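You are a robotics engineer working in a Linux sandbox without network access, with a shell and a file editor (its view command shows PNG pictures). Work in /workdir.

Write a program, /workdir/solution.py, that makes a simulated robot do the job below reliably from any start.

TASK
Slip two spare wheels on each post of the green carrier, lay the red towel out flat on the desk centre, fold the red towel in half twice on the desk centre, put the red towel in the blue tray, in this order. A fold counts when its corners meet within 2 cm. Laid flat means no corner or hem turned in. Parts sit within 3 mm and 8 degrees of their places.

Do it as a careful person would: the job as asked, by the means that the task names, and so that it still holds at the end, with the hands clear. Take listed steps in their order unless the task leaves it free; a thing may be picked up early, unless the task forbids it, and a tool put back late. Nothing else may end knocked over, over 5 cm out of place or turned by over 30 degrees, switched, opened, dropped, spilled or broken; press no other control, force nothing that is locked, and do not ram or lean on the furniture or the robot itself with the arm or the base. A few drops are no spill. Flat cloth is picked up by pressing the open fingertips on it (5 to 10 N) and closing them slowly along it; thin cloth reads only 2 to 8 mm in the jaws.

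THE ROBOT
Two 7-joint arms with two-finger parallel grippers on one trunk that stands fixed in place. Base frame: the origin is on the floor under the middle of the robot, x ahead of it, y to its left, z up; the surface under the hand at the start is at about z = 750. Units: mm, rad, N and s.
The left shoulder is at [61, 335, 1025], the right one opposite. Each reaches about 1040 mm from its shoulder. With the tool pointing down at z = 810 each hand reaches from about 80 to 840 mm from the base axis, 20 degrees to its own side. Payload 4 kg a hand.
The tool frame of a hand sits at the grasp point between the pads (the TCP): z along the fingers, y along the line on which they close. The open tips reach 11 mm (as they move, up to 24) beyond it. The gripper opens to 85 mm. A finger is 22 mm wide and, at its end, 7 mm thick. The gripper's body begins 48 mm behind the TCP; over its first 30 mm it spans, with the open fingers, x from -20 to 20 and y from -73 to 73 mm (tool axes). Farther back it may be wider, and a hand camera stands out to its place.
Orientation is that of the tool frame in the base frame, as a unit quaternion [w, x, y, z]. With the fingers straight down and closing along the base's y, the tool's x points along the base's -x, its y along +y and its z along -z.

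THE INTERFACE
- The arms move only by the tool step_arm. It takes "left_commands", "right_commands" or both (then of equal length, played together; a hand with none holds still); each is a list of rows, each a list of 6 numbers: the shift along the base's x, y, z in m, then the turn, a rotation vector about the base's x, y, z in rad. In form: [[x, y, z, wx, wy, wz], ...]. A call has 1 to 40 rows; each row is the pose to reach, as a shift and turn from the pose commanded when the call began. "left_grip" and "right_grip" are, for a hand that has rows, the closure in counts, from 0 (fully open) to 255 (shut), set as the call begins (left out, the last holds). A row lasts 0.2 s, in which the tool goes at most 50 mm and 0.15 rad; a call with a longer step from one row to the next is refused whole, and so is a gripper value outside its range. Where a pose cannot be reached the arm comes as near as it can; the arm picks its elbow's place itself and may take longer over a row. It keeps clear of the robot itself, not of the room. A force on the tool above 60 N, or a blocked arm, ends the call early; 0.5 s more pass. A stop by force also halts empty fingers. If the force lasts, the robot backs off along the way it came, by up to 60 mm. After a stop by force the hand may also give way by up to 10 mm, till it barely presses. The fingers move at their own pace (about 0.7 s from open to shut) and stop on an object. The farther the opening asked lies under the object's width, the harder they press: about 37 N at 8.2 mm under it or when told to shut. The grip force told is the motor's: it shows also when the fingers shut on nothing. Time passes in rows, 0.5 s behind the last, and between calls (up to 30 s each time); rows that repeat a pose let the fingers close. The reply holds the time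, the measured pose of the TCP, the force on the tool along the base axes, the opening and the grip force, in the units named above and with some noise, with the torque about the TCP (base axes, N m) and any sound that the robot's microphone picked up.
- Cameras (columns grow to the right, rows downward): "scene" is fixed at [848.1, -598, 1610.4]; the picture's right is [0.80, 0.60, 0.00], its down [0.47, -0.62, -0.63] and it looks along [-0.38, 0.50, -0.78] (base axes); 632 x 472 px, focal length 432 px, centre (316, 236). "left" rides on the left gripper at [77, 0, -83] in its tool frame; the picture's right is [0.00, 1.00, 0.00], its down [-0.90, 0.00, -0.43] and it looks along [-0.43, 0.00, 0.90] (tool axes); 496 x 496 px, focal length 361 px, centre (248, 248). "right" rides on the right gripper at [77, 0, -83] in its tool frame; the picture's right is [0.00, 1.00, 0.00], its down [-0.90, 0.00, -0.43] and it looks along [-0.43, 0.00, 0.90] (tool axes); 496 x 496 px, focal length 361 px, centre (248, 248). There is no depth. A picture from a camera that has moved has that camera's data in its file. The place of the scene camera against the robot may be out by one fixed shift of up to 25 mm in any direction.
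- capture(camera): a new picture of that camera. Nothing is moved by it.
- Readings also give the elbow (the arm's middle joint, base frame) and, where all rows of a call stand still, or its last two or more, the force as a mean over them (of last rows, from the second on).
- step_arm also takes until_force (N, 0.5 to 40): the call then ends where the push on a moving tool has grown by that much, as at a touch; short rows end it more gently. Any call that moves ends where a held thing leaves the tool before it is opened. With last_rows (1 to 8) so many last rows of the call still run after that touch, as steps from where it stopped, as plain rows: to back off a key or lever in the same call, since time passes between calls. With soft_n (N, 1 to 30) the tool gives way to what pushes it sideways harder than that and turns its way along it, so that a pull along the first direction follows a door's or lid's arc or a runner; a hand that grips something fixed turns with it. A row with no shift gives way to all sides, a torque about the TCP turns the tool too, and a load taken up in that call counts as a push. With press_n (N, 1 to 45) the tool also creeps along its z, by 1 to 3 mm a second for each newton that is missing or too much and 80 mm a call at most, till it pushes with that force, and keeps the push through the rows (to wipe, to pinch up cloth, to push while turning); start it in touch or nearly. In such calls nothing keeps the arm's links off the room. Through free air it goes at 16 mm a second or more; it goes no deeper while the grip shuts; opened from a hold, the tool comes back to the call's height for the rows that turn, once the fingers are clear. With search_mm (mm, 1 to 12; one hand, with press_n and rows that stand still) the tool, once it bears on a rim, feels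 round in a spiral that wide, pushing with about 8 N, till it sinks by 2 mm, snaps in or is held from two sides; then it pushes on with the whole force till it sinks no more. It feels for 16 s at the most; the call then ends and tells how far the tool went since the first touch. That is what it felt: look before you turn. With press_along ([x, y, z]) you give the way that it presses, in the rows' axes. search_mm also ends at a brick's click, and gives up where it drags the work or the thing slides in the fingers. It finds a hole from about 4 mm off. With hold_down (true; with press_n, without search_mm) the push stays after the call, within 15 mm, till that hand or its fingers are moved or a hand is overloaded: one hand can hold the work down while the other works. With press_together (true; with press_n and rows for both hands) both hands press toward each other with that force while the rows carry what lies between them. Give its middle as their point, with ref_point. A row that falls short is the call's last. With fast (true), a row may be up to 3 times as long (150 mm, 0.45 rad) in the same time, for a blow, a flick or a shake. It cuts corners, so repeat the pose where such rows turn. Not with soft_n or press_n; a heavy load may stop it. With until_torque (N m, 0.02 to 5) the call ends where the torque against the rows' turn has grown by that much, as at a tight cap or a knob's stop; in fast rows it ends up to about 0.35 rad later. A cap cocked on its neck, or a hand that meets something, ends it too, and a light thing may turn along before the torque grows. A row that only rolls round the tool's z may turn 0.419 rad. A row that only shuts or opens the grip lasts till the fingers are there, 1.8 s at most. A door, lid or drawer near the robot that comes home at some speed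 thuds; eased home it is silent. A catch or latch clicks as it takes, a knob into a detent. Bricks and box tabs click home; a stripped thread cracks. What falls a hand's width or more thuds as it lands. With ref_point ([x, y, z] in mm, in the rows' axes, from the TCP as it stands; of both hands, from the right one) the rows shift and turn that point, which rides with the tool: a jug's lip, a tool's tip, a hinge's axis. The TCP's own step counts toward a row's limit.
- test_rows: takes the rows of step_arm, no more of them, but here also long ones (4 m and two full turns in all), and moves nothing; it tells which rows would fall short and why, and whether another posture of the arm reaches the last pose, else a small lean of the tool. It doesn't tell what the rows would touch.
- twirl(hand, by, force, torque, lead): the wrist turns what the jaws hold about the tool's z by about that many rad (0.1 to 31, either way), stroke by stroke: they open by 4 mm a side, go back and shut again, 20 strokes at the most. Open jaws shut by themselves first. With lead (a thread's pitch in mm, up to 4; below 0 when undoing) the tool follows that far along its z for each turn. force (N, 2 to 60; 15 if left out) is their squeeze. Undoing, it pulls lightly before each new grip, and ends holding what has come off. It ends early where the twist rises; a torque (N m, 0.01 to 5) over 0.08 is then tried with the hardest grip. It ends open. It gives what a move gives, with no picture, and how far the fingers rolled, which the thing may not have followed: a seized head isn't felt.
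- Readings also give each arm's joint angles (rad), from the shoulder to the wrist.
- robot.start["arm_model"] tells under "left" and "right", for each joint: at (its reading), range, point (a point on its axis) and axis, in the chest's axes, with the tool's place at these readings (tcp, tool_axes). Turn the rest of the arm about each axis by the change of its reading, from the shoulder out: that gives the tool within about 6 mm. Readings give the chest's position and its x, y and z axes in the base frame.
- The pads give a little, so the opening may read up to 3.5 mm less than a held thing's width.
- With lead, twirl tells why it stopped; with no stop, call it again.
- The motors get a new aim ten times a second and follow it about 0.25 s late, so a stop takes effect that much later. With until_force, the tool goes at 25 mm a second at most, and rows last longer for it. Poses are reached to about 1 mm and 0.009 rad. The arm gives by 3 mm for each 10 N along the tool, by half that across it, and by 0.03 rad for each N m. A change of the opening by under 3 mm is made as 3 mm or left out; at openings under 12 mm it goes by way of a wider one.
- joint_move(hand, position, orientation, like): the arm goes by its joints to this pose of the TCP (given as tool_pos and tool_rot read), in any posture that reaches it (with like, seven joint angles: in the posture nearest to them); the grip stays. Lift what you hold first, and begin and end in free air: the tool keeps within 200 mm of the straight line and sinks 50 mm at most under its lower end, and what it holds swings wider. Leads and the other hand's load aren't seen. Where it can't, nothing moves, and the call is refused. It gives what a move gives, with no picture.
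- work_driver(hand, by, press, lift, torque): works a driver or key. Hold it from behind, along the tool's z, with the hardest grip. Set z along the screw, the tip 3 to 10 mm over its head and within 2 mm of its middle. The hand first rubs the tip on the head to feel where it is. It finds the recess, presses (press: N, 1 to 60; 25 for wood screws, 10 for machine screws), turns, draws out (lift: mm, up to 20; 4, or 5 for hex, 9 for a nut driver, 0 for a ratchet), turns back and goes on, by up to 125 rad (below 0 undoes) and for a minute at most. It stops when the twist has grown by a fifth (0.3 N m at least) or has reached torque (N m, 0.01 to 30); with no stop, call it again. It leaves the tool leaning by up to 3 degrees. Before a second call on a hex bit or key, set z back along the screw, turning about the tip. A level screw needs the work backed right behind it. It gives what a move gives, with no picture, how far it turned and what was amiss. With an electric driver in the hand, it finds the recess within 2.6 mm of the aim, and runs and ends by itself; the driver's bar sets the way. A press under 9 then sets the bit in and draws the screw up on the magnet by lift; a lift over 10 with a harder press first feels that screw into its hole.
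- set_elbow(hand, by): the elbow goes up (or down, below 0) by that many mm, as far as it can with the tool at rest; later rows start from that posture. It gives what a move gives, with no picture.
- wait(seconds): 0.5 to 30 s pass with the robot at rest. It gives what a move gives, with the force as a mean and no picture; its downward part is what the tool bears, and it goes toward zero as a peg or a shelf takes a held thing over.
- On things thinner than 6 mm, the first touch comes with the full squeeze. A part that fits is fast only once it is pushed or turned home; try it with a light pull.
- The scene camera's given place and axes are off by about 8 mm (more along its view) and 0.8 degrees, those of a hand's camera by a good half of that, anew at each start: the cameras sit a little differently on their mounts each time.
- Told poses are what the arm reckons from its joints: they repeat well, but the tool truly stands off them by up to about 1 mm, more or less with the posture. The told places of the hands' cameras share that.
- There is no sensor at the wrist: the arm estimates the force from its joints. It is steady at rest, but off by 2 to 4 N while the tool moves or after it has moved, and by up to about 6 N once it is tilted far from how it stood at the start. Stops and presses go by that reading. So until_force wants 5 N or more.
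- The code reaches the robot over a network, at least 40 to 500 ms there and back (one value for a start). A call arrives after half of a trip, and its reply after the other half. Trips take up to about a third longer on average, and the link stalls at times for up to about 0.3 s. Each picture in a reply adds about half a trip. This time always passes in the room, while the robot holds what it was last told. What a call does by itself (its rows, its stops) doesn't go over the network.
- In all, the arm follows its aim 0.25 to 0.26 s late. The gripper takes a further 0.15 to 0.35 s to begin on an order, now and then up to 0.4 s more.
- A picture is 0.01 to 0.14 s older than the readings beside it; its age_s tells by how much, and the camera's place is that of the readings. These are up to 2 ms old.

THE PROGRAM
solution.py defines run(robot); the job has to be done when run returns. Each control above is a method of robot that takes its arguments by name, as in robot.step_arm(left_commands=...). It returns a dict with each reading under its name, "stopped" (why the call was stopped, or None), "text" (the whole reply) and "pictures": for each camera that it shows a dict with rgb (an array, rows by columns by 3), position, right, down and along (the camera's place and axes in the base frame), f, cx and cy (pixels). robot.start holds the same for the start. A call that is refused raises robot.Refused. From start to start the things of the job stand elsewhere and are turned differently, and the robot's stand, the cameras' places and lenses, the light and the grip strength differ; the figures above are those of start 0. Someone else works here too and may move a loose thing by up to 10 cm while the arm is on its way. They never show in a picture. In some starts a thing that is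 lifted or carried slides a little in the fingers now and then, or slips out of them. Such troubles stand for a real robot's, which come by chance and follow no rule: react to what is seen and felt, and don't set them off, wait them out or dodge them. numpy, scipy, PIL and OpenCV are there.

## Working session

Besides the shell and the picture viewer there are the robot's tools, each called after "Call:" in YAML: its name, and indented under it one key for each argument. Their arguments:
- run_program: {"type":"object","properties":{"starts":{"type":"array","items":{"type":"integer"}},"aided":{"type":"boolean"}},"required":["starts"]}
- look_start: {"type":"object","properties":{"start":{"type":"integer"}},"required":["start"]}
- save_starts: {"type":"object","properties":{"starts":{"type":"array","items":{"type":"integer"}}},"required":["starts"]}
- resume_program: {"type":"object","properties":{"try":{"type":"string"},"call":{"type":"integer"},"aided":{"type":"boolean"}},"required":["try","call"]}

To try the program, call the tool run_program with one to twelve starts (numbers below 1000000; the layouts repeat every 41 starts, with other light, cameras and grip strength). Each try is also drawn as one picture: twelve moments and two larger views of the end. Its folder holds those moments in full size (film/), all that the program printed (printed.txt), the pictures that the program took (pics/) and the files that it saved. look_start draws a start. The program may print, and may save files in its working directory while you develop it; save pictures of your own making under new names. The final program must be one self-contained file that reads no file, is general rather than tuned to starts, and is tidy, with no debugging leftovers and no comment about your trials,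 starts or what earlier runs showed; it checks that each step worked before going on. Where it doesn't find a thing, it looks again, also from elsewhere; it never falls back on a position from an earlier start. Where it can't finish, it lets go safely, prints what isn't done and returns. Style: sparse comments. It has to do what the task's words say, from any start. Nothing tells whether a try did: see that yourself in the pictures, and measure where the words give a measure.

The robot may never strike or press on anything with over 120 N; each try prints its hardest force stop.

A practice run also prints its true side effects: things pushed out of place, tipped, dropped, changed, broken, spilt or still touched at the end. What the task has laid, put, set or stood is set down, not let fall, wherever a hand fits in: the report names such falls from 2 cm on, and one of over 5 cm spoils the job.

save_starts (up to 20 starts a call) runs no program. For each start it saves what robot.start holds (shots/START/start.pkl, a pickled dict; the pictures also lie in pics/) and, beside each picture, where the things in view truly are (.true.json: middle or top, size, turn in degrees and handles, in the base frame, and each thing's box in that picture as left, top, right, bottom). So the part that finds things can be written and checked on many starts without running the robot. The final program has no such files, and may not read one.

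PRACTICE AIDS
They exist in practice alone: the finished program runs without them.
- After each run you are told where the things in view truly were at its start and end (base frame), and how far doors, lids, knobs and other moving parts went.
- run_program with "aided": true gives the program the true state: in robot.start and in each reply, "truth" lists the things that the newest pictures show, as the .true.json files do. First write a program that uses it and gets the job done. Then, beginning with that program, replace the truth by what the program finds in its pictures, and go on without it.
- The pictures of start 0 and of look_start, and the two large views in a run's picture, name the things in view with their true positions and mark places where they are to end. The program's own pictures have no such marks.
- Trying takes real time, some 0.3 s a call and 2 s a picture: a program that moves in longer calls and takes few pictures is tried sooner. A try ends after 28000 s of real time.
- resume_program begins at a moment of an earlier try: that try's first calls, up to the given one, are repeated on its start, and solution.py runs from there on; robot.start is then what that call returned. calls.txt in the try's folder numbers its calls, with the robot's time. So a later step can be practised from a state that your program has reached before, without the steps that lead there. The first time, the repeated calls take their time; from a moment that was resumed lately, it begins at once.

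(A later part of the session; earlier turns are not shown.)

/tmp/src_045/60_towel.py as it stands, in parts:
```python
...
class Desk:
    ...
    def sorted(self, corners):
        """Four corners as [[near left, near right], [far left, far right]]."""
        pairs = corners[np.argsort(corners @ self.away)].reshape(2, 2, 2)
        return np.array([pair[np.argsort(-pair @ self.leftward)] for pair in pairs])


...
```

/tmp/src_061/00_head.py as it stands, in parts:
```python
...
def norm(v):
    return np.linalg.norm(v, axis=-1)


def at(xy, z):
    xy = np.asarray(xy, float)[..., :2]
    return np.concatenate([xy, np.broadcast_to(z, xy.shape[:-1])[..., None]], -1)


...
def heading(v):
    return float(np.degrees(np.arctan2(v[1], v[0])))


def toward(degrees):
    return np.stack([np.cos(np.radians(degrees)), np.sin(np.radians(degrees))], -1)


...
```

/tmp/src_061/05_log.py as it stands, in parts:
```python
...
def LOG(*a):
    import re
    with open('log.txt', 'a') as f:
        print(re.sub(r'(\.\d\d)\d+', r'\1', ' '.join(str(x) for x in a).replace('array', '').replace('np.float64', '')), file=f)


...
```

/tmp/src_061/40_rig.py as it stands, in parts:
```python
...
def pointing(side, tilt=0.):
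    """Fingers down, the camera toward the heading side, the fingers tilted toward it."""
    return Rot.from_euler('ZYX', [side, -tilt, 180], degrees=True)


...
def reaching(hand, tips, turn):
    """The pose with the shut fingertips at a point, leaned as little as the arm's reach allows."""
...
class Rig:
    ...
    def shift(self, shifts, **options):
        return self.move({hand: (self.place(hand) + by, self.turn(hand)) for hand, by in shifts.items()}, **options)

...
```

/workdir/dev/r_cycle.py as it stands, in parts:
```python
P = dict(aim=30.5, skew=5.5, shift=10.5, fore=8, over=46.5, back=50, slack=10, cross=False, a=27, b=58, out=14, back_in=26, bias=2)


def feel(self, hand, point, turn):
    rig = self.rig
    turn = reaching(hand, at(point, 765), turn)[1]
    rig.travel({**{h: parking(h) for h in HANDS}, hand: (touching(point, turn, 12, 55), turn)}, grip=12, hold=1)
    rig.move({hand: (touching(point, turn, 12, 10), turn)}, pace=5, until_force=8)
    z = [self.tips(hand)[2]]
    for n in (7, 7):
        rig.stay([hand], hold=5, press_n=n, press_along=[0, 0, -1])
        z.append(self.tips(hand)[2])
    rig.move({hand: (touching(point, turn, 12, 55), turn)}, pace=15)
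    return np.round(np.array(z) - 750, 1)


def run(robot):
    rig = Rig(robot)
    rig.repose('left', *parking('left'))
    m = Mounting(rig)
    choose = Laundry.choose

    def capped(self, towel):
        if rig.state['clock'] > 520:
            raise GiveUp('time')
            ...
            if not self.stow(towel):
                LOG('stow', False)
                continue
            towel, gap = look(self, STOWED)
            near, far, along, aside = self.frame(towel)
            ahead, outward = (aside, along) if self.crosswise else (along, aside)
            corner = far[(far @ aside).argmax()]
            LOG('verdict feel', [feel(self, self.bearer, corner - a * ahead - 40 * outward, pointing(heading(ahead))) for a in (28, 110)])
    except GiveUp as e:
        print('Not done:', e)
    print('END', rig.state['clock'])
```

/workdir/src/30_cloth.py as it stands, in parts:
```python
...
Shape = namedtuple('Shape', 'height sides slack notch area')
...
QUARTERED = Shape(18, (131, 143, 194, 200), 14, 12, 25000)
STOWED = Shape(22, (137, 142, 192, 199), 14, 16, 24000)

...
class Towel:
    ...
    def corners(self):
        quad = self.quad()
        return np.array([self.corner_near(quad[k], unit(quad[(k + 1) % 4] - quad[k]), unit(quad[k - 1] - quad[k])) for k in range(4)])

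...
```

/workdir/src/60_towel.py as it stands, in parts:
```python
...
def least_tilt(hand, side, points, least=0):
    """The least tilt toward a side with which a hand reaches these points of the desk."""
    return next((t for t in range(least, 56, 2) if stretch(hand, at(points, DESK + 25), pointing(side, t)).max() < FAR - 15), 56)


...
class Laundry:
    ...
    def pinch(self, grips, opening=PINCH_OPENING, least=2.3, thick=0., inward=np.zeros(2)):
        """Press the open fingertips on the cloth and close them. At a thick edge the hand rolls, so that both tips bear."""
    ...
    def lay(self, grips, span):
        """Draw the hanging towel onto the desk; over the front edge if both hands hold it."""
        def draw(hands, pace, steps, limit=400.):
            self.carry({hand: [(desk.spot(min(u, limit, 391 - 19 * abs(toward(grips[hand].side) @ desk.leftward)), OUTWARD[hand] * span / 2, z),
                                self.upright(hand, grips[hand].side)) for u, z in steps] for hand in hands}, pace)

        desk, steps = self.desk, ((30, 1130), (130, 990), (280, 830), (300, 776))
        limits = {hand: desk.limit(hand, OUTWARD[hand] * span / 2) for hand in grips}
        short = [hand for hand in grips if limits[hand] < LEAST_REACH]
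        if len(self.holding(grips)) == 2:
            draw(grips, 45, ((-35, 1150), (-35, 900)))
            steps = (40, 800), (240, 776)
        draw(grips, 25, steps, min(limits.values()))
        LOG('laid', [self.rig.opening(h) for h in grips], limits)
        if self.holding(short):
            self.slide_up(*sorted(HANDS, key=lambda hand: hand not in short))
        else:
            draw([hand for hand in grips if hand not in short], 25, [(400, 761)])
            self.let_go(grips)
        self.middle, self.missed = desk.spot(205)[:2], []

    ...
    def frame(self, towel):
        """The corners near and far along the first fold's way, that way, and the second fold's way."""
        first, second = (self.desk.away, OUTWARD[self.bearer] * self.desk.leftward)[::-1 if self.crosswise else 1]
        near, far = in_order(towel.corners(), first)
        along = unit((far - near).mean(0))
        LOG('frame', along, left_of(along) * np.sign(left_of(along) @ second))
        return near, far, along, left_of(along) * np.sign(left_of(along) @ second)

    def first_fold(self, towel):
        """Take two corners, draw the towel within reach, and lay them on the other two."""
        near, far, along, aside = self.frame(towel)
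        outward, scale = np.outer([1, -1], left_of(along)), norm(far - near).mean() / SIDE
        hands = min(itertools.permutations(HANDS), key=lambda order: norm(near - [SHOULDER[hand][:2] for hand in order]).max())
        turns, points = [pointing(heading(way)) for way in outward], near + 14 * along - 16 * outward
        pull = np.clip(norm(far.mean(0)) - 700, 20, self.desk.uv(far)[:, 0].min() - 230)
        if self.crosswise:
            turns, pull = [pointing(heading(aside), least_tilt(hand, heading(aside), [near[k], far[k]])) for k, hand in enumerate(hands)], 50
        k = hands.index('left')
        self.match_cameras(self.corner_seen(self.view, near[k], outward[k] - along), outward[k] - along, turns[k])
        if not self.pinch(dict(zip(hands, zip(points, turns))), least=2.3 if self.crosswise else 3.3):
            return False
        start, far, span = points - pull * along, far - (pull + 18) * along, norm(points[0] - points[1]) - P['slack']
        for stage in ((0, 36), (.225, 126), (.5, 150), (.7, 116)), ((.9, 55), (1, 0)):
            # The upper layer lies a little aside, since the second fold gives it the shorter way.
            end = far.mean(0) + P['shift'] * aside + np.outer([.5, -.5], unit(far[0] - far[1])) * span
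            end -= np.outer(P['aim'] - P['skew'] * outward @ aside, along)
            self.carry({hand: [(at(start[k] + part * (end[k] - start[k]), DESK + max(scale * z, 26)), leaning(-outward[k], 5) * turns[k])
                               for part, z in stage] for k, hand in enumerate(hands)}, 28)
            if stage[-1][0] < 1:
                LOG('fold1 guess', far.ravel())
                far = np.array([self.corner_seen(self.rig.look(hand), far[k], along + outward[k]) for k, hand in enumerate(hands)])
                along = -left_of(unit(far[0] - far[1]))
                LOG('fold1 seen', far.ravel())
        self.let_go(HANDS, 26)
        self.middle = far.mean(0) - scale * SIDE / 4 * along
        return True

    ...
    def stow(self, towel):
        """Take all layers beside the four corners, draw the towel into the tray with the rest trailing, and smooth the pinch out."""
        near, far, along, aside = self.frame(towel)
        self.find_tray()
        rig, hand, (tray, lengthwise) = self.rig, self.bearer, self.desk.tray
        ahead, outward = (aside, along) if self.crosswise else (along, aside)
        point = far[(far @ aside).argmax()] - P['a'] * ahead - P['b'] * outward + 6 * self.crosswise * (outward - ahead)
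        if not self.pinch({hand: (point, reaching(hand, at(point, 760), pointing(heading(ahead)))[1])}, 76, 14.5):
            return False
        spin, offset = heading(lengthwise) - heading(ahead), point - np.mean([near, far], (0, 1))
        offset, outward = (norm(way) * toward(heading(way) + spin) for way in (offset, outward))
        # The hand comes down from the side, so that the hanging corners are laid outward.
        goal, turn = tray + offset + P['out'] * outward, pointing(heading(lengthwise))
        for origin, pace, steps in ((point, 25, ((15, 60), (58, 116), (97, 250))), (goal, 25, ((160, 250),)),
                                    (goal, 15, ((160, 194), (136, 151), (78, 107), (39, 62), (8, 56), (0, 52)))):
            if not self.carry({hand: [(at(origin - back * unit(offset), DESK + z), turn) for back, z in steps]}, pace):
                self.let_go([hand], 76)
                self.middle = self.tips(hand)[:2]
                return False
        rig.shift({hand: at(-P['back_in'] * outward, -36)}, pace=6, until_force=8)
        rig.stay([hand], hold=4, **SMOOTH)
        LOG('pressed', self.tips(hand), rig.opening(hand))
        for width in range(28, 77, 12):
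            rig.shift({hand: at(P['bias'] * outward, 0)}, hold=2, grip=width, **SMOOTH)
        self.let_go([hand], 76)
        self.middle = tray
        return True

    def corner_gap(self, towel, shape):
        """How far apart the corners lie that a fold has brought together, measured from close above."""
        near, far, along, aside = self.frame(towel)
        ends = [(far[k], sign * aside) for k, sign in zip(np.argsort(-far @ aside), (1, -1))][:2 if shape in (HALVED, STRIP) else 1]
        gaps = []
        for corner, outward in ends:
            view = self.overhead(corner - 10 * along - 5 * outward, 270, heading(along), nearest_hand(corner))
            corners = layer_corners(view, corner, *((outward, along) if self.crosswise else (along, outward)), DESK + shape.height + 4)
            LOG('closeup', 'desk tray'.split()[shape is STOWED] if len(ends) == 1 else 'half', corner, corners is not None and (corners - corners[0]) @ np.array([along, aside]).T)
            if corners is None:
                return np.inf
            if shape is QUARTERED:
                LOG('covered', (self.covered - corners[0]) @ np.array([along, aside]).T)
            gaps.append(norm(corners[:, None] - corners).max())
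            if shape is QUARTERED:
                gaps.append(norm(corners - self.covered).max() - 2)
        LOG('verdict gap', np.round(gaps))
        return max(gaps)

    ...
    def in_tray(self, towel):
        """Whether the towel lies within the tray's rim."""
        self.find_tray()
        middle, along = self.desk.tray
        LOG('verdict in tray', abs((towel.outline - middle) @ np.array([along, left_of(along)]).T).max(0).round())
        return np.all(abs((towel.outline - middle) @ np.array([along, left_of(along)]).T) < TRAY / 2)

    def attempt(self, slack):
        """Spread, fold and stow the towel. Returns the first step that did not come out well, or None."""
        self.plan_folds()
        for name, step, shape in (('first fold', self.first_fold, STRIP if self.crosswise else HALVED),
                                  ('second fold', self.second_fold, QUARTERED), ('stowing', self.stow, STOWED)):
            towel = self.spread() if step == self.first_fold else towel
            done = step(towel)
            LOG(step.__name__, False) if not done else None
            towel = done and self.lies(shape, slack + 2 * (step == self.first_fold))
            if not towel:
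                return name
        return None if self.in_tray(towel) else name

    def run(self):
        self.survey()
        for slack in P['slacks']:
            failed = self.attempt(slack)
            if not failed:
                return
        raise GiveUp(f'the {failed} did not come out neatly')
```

View /tmp/a.png

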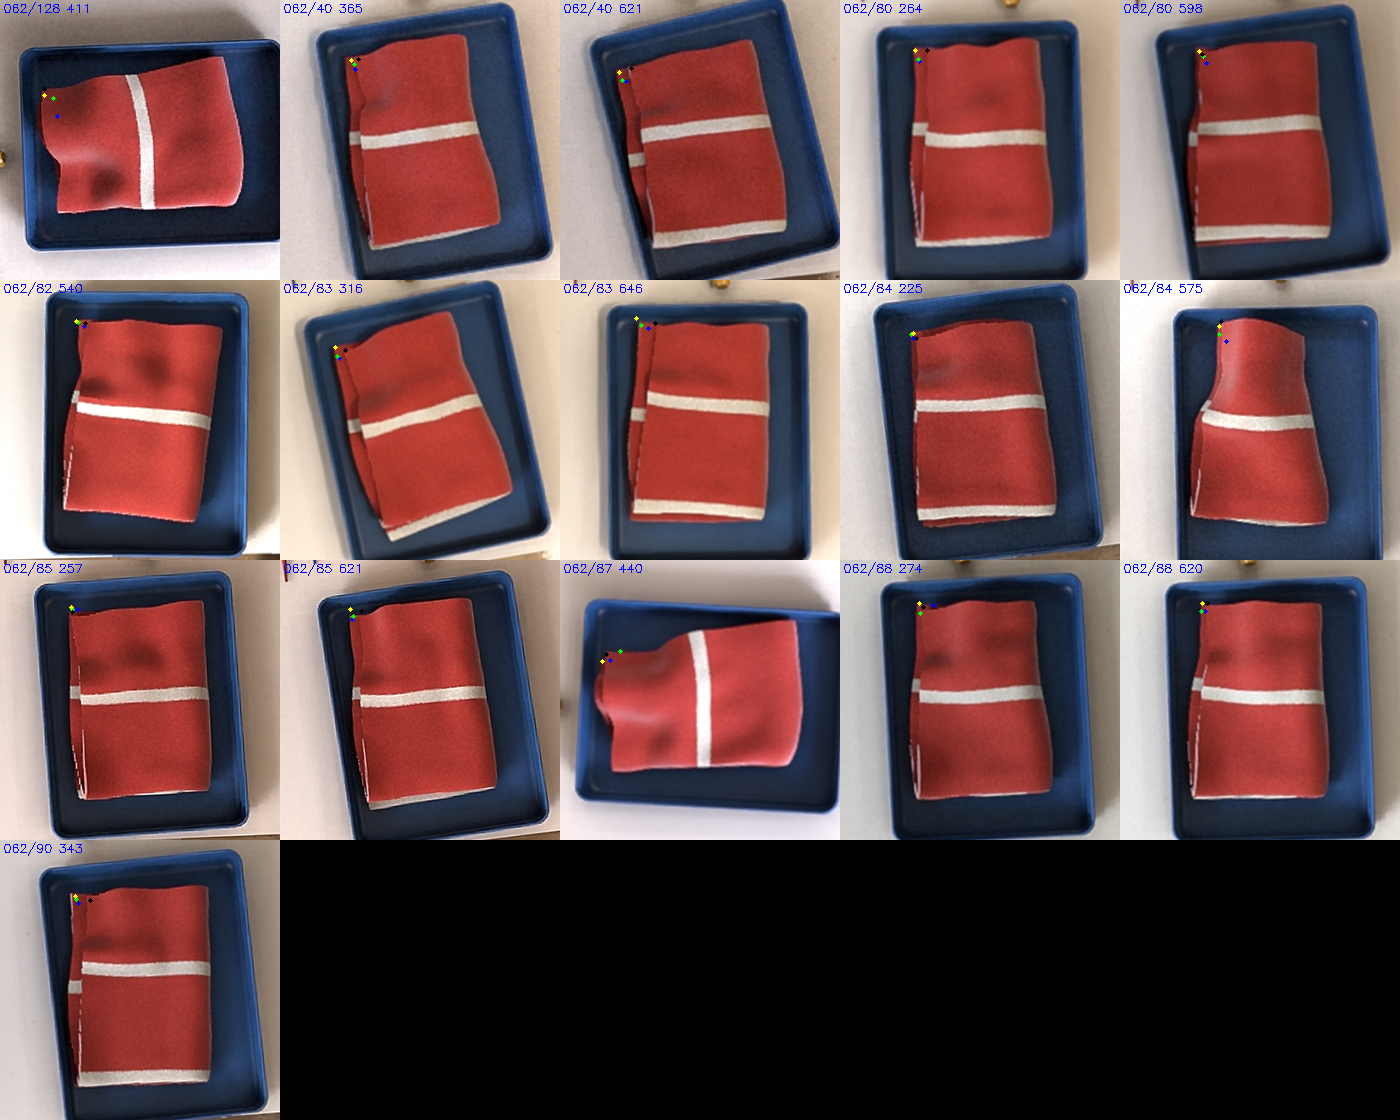

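```bash
cd /workdir; grep -h "^shape 22" runs/062_*/log.txt | awk '{print $NF}' | sort -n | head -5 | tr '\n' ' '; echo; grep -c "^held.*None" runs/061_*/log.txt runs/042_*/log.txt | grep -v ":0"; grep -c "^grip" runs/061_*/log.txt | tr '\n' ' '; echo; grep -v "^joints\|^room\|  look\|  stop\|^frame" runs/062_start108/log.txt | cut -c1-210 | sed -n 1,200p | grep -v "^shape\|^pinch " | head -70; python - <<'E'
import cv2,glob,numpy as np
F=sorted(glob.glob('/workdir/runs/062_start108/plan_*.jpg'))+sorted(glob.glob('/workdir/runs/062_start149/plan_*.jpg'))
ims=[cv2.putText(cv2.resize(cv2.imread(f),(280,280)),f[-22:-4],(3,14),0,.45,(255,0,0),1) for f in F]
ims+=[ims[0]*0]*(-len(ims)%6)
cv2.imwrite('/tmp/a.png',np.vstack([np.hstack(ims[i:i+6]) for i in range(0,len(ims),6)]))
E
```

```text
22424.0 25535.0 25621.0 25632.0 25728.0 
runs/061_start40/log.txt:4 runs/061_start79/log.txt:4 runs/061_start80/log.txt:4 runs/061_start82/log.txt:4 runs/061_start83/log.txt:4 runs/061_start84/log.txt:4 runs/061_start85/log.txt:4 runs/061_start86/log.txt:4 runs/061_start87/log.txt:4 runs/061_start88/log.txt:4 runs/061_start89/log.txt:4 runs/061_start90/log.txt:4 
calibrated right 7 [ 3.68 -0.54 -0.23] [ 0.51 -0.55  0.15]
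carrier ((0, 0), ([ 293.54, -819.3 ,  764.45]), ([-0.02, -0.02,  1.  ]), 47.83) [ 293.15 -818.7   764.  ]
survey None True [ 506.53 -538.93]
survey (([ 378.87, -411.29]), ([ 0.71, -0.71])) True [ 506.53 -538.93]
tray (([ 715.27, -279.43]), ([-0.61,  0.79])) desk -44.95 [ 516.79 -563.3   750.  ]
choose [(1.7), (1.3), (1.27), (1.1)] {'left': (([ 412.86, -480.23]), ([-93.32, -50.  ]), (55.04), (1.55)), 'right': (([ 610.84, -477.55]), ([82.54,  0.  ]), (-44.95), (0.0))}
pinched {'left': 2.9, 'right': 0.0}
choose [(1.3), (1.1), (0.96), (0.65)] {'right': (([ 487.24, -643.54]), ([-149.2,    0. ]), (-134.95), (0.0))}
pinched {'right': 4.4}
laid [3.9] {'right': (642.27)}
choose [(1.3), (1.26), (1.02), (1.0)] {'right': (([ 435.59, -407.53]), ([72.57,  0.  ]), (-134.95), (0.0))}
pinched {'right': 9.6}
laid [8.1] {'right': (642.27)}
choose [(0.7), (0.7), (0.69), (0.61)] {'right': (([ 429.74, -501.37]), ([-127.,    0.]), (-44.95), (0.0))}
pinched {'right': 0.0}
choose [(0.69), (0.68), (0.56), (0.48)] {'left': (([ 436.81, -420.17]), ([-18.12, -60.  ]), (30.04), (2.32)), 'right': (([ 450.82, -633.71]), ([-94.49,   0.  ]), (-134.95), (0.0))}
  SHORT 177.0 ['left hand out of reach, approached as far as the arm can: row 23 (row 23: the arm would meet the other arm; short by 24.0 mm and 0.03 rad)']
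pinched {'left': 5.2, 'right': 5.2}
taut 222.18 [(4.7, [-0.5, -0.8, 1.0]), (4.7, [3.4, 0.0, -0.7])]
laid [4.7, 4.7] {'left': (160.00), 'right': (654.70)}
hem 159.74 175.97
choose [(2.18), (1.3), (1.01), (0.91)] {'left': (([ 496.5 , -417.99]), ([-22.54, -50.  ]), (30.04), (1.55)), 'right': (([ 345.5 , -609.14]), ([-112.18,    0.  ]), (-119.95), (0.0))}
pinched {'left': 3.9, 'right': 3.9}
taut 238.00 [(3.9, [-0.6, -0.8, -0.2]), (3.9, [4.8, 0.4, 0.3])]
laid [3.9, 3.9] {'left': (161.74), 'right': (655.11)}
hem 161.81 165.35
choose [(2.23), (1.3), (1.17), (1.16)] {'left': (([ 529.56, -368.68]), ([-15.68, -50.  ]), (30.04), (1.26)), 'right': (([ 349.27, -531.41]), ([-138.17,    0.  ]), (-134.95), (0.0))}
pinched {'left': 3.6, 'right': 3.9}
laid [0.0, 3.9] {'left': (158.02), 'right': (654.18)}
choose [(1.01), (0.95), (0.61), (0.6)] {'right': (([ 575.26, -608.87]), ([31.09,  0.  ]), (-134.95), (0.0))}
pinched {'right': 6.5}
laid [3.9] {'right': (642.27)}
choose [(1.27), (1.19), (0.94), (0.79)] {'right': (([ 480.69, -451.47]), ([76.2,  0. ]), (-134.95), (0.0))}
pinched {'right': 4.4}
laid [3.9] {'right': (642.27)}
choose [(1.59), (1.21), (0.67), (0.58)] {'left': (([ 478.48, -426.42]), ([-32.73, -50.  ]), (30.04), (1.26)), 'right': (([ 360.22, -482.85]), ([-140.71,    0.  ]), (-119.95), (0.0))}
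pinched {'left': 3.6, 'right': 11.2}
taut 204.63 [(3.1, [2.1, 2.1, -1.2]), (0.0, [2.8, 0.2, -0.7])]
laid [3.1, 0.0] {'left': (157.98), 'right': (654.17)}
hem 158.26 101.83
choose [(0.92), (0.81), (0.72), (0.36)] {'right': (([ 683.09, -552.84]), ([28.11,  0.  ]), (-134.95), (0.0))}
pinched {'right': 6.5}
laid [5.2] {'right': (642.27)}
```

View /tmp/a.png

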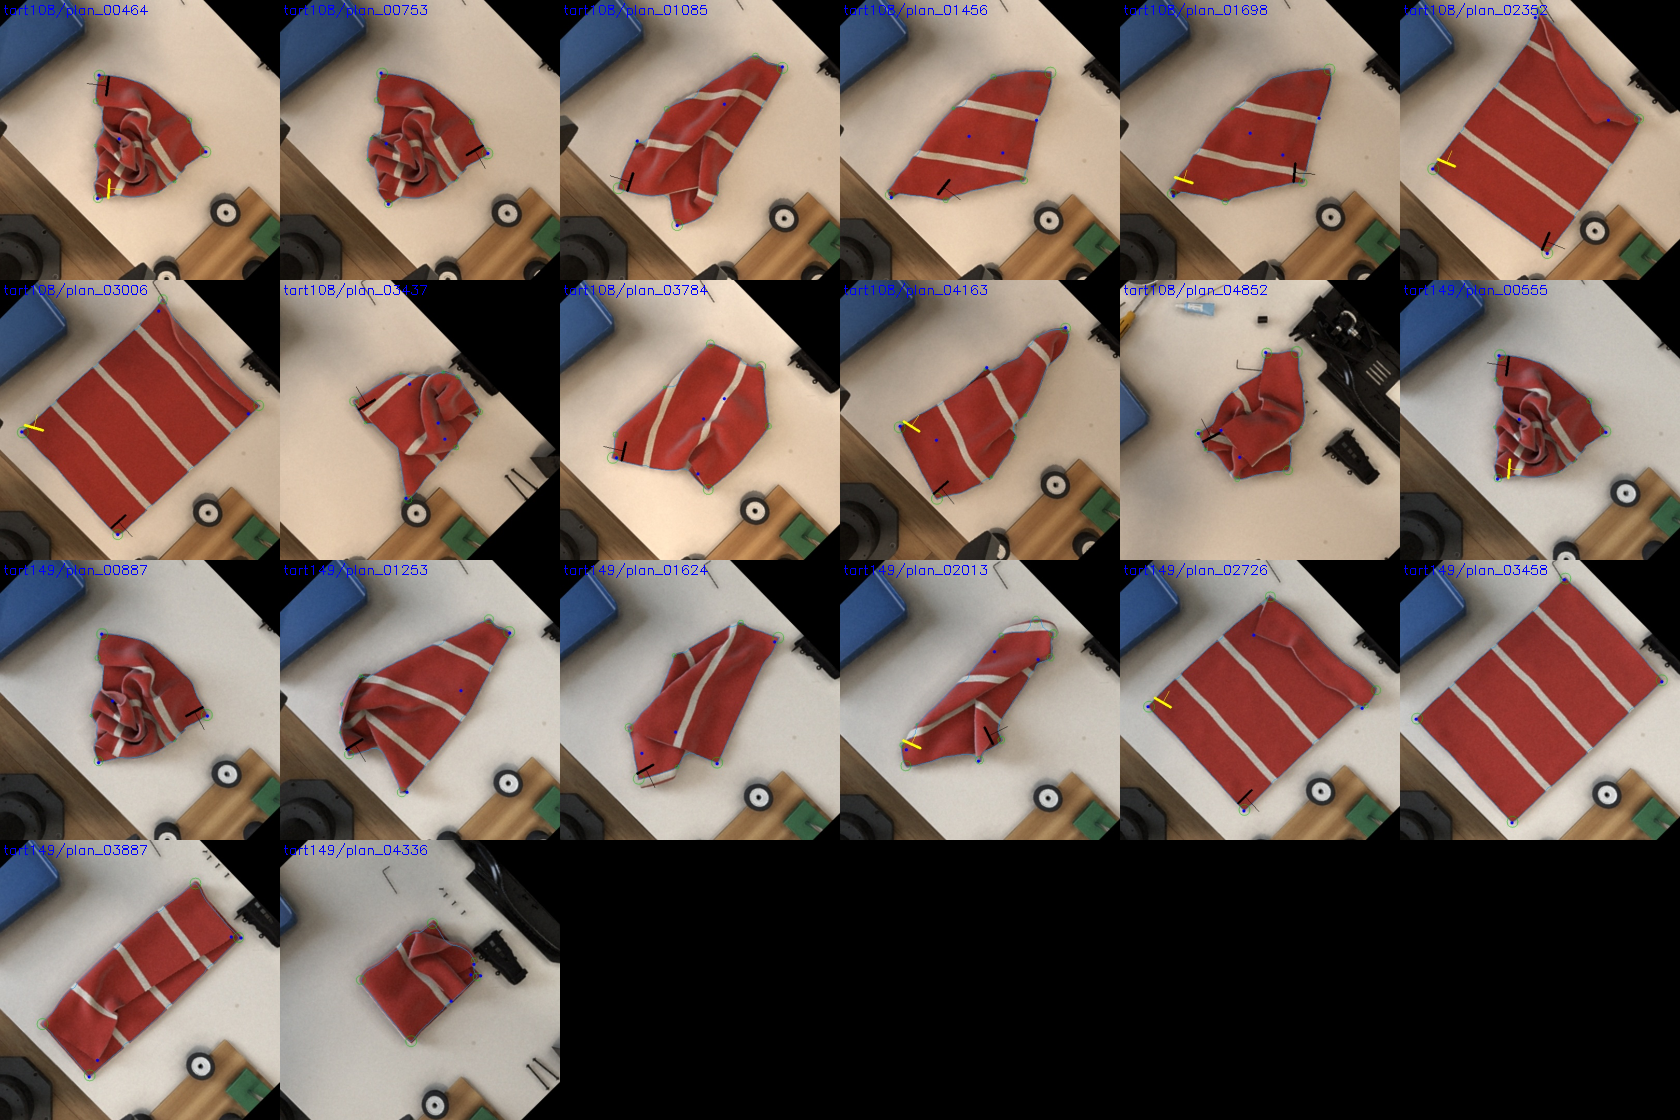

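```bash
cd /workdir; cp -r src /tmp/src_062; python - <<'E'
p='src/60_towel.py'; s=open(p).read()
def rep(a,b):
    global s
    assert s.count(a)==1,(a,s.count(a)); s=s.replace(a,b)
rep("            steps = (40, 800), (240, 776)\n","            steps = ((20, 788), (90, 770), (330, 762)) if short else ((40, 800), (240, 776))\n")
rep("""        if not self.pinch({hand: (point, reaching(hand, at(point, 760), pointing(heading(ahead)))[1])}, 76, 14.5):""",
    """        if not self.pinch({hand: (point, pointing(heading(ahead), least_tilt(hand, heading(ahead), point[None])))}, 76, 14.5):""")
rep("""        offset, outward = (norm(way) * toward(heading(way) + spin) for way in (offset, outward))
        # The hand comes down from the side, so that the hanging corners are laid outward.
        goal, turn = tray + offset + P['out'] * outward, pointing(heading(lengthwise))
""","""        offset, outward = (norm(way) * toward(heading(way) + spin) for way in (offset, outward))
        goal = tray + offset - 10 * lengthwise
        turn = pointing(heading(lengthwise), least_tilt(hand, heading(lengthwise), np.array([goal - 26 * outward, goal])))
""")
rep("""        rig.shift({hand: at(-P['back_in'] * outward, -36)}, pace=6, until_force=8)
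""","""        # Coming down from the side lays the hanging corners outward.
        rig.shift({hand: at(-26 * outward, -36)}, pace=6, until_force=8)
""")
rep("at(P['bias'] * outward, 0)","at(3 * outward + lengthwise, 0)")
rep("norm(points[0] - points[1]) - P['slack']","norm(points[0] - points[1]) - (P['cslack'] if self.crosswise else P['slack'])")
rep("P['shift'] * aside","(P['cshift'] if self.crosswise else P['shift']) * aside")
rep("P['aim'] - P['skew']","(P['caim'] if self.crosswise else P['aim']) - P['skew']")
rep("""            if shape is QUARTERED:
                LOG('covered', (self.covered - corners[0]) @ np.array([along, aside]).T)
""","")
rep("slack + 2 * (step == self.first_fold)","21 if step == self.first_fold else slack")
open(p,'w').write(s)
p='src/30_cloth.py'; s=open(p).read()
rep("STOWED = Shape(22, (137, 142, 192, 199), 14, 16, 24000)","STOWED = Shape(22, (133, 139, 188, 197), 18, 16, 24000)")
open(p,'w').write(s)
p='dev/r_cycle.py'; s=open(p).read()
rep("out=14, back_in=26, bias=2","cslack=2, cshift=12.5, caim=28")
s=s[:s.index('def feel')]+s[s.index('def run(robot)'):]
s=s[:s.index("            near, far, along, aside = self.frame(towel)")]+"            self.in_tray(towel)\n"+s[s.index("    except GiveUp"):]
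open(p,'w').write(s)
E
./b.sh r_cycle
```

```text
(no output)
```

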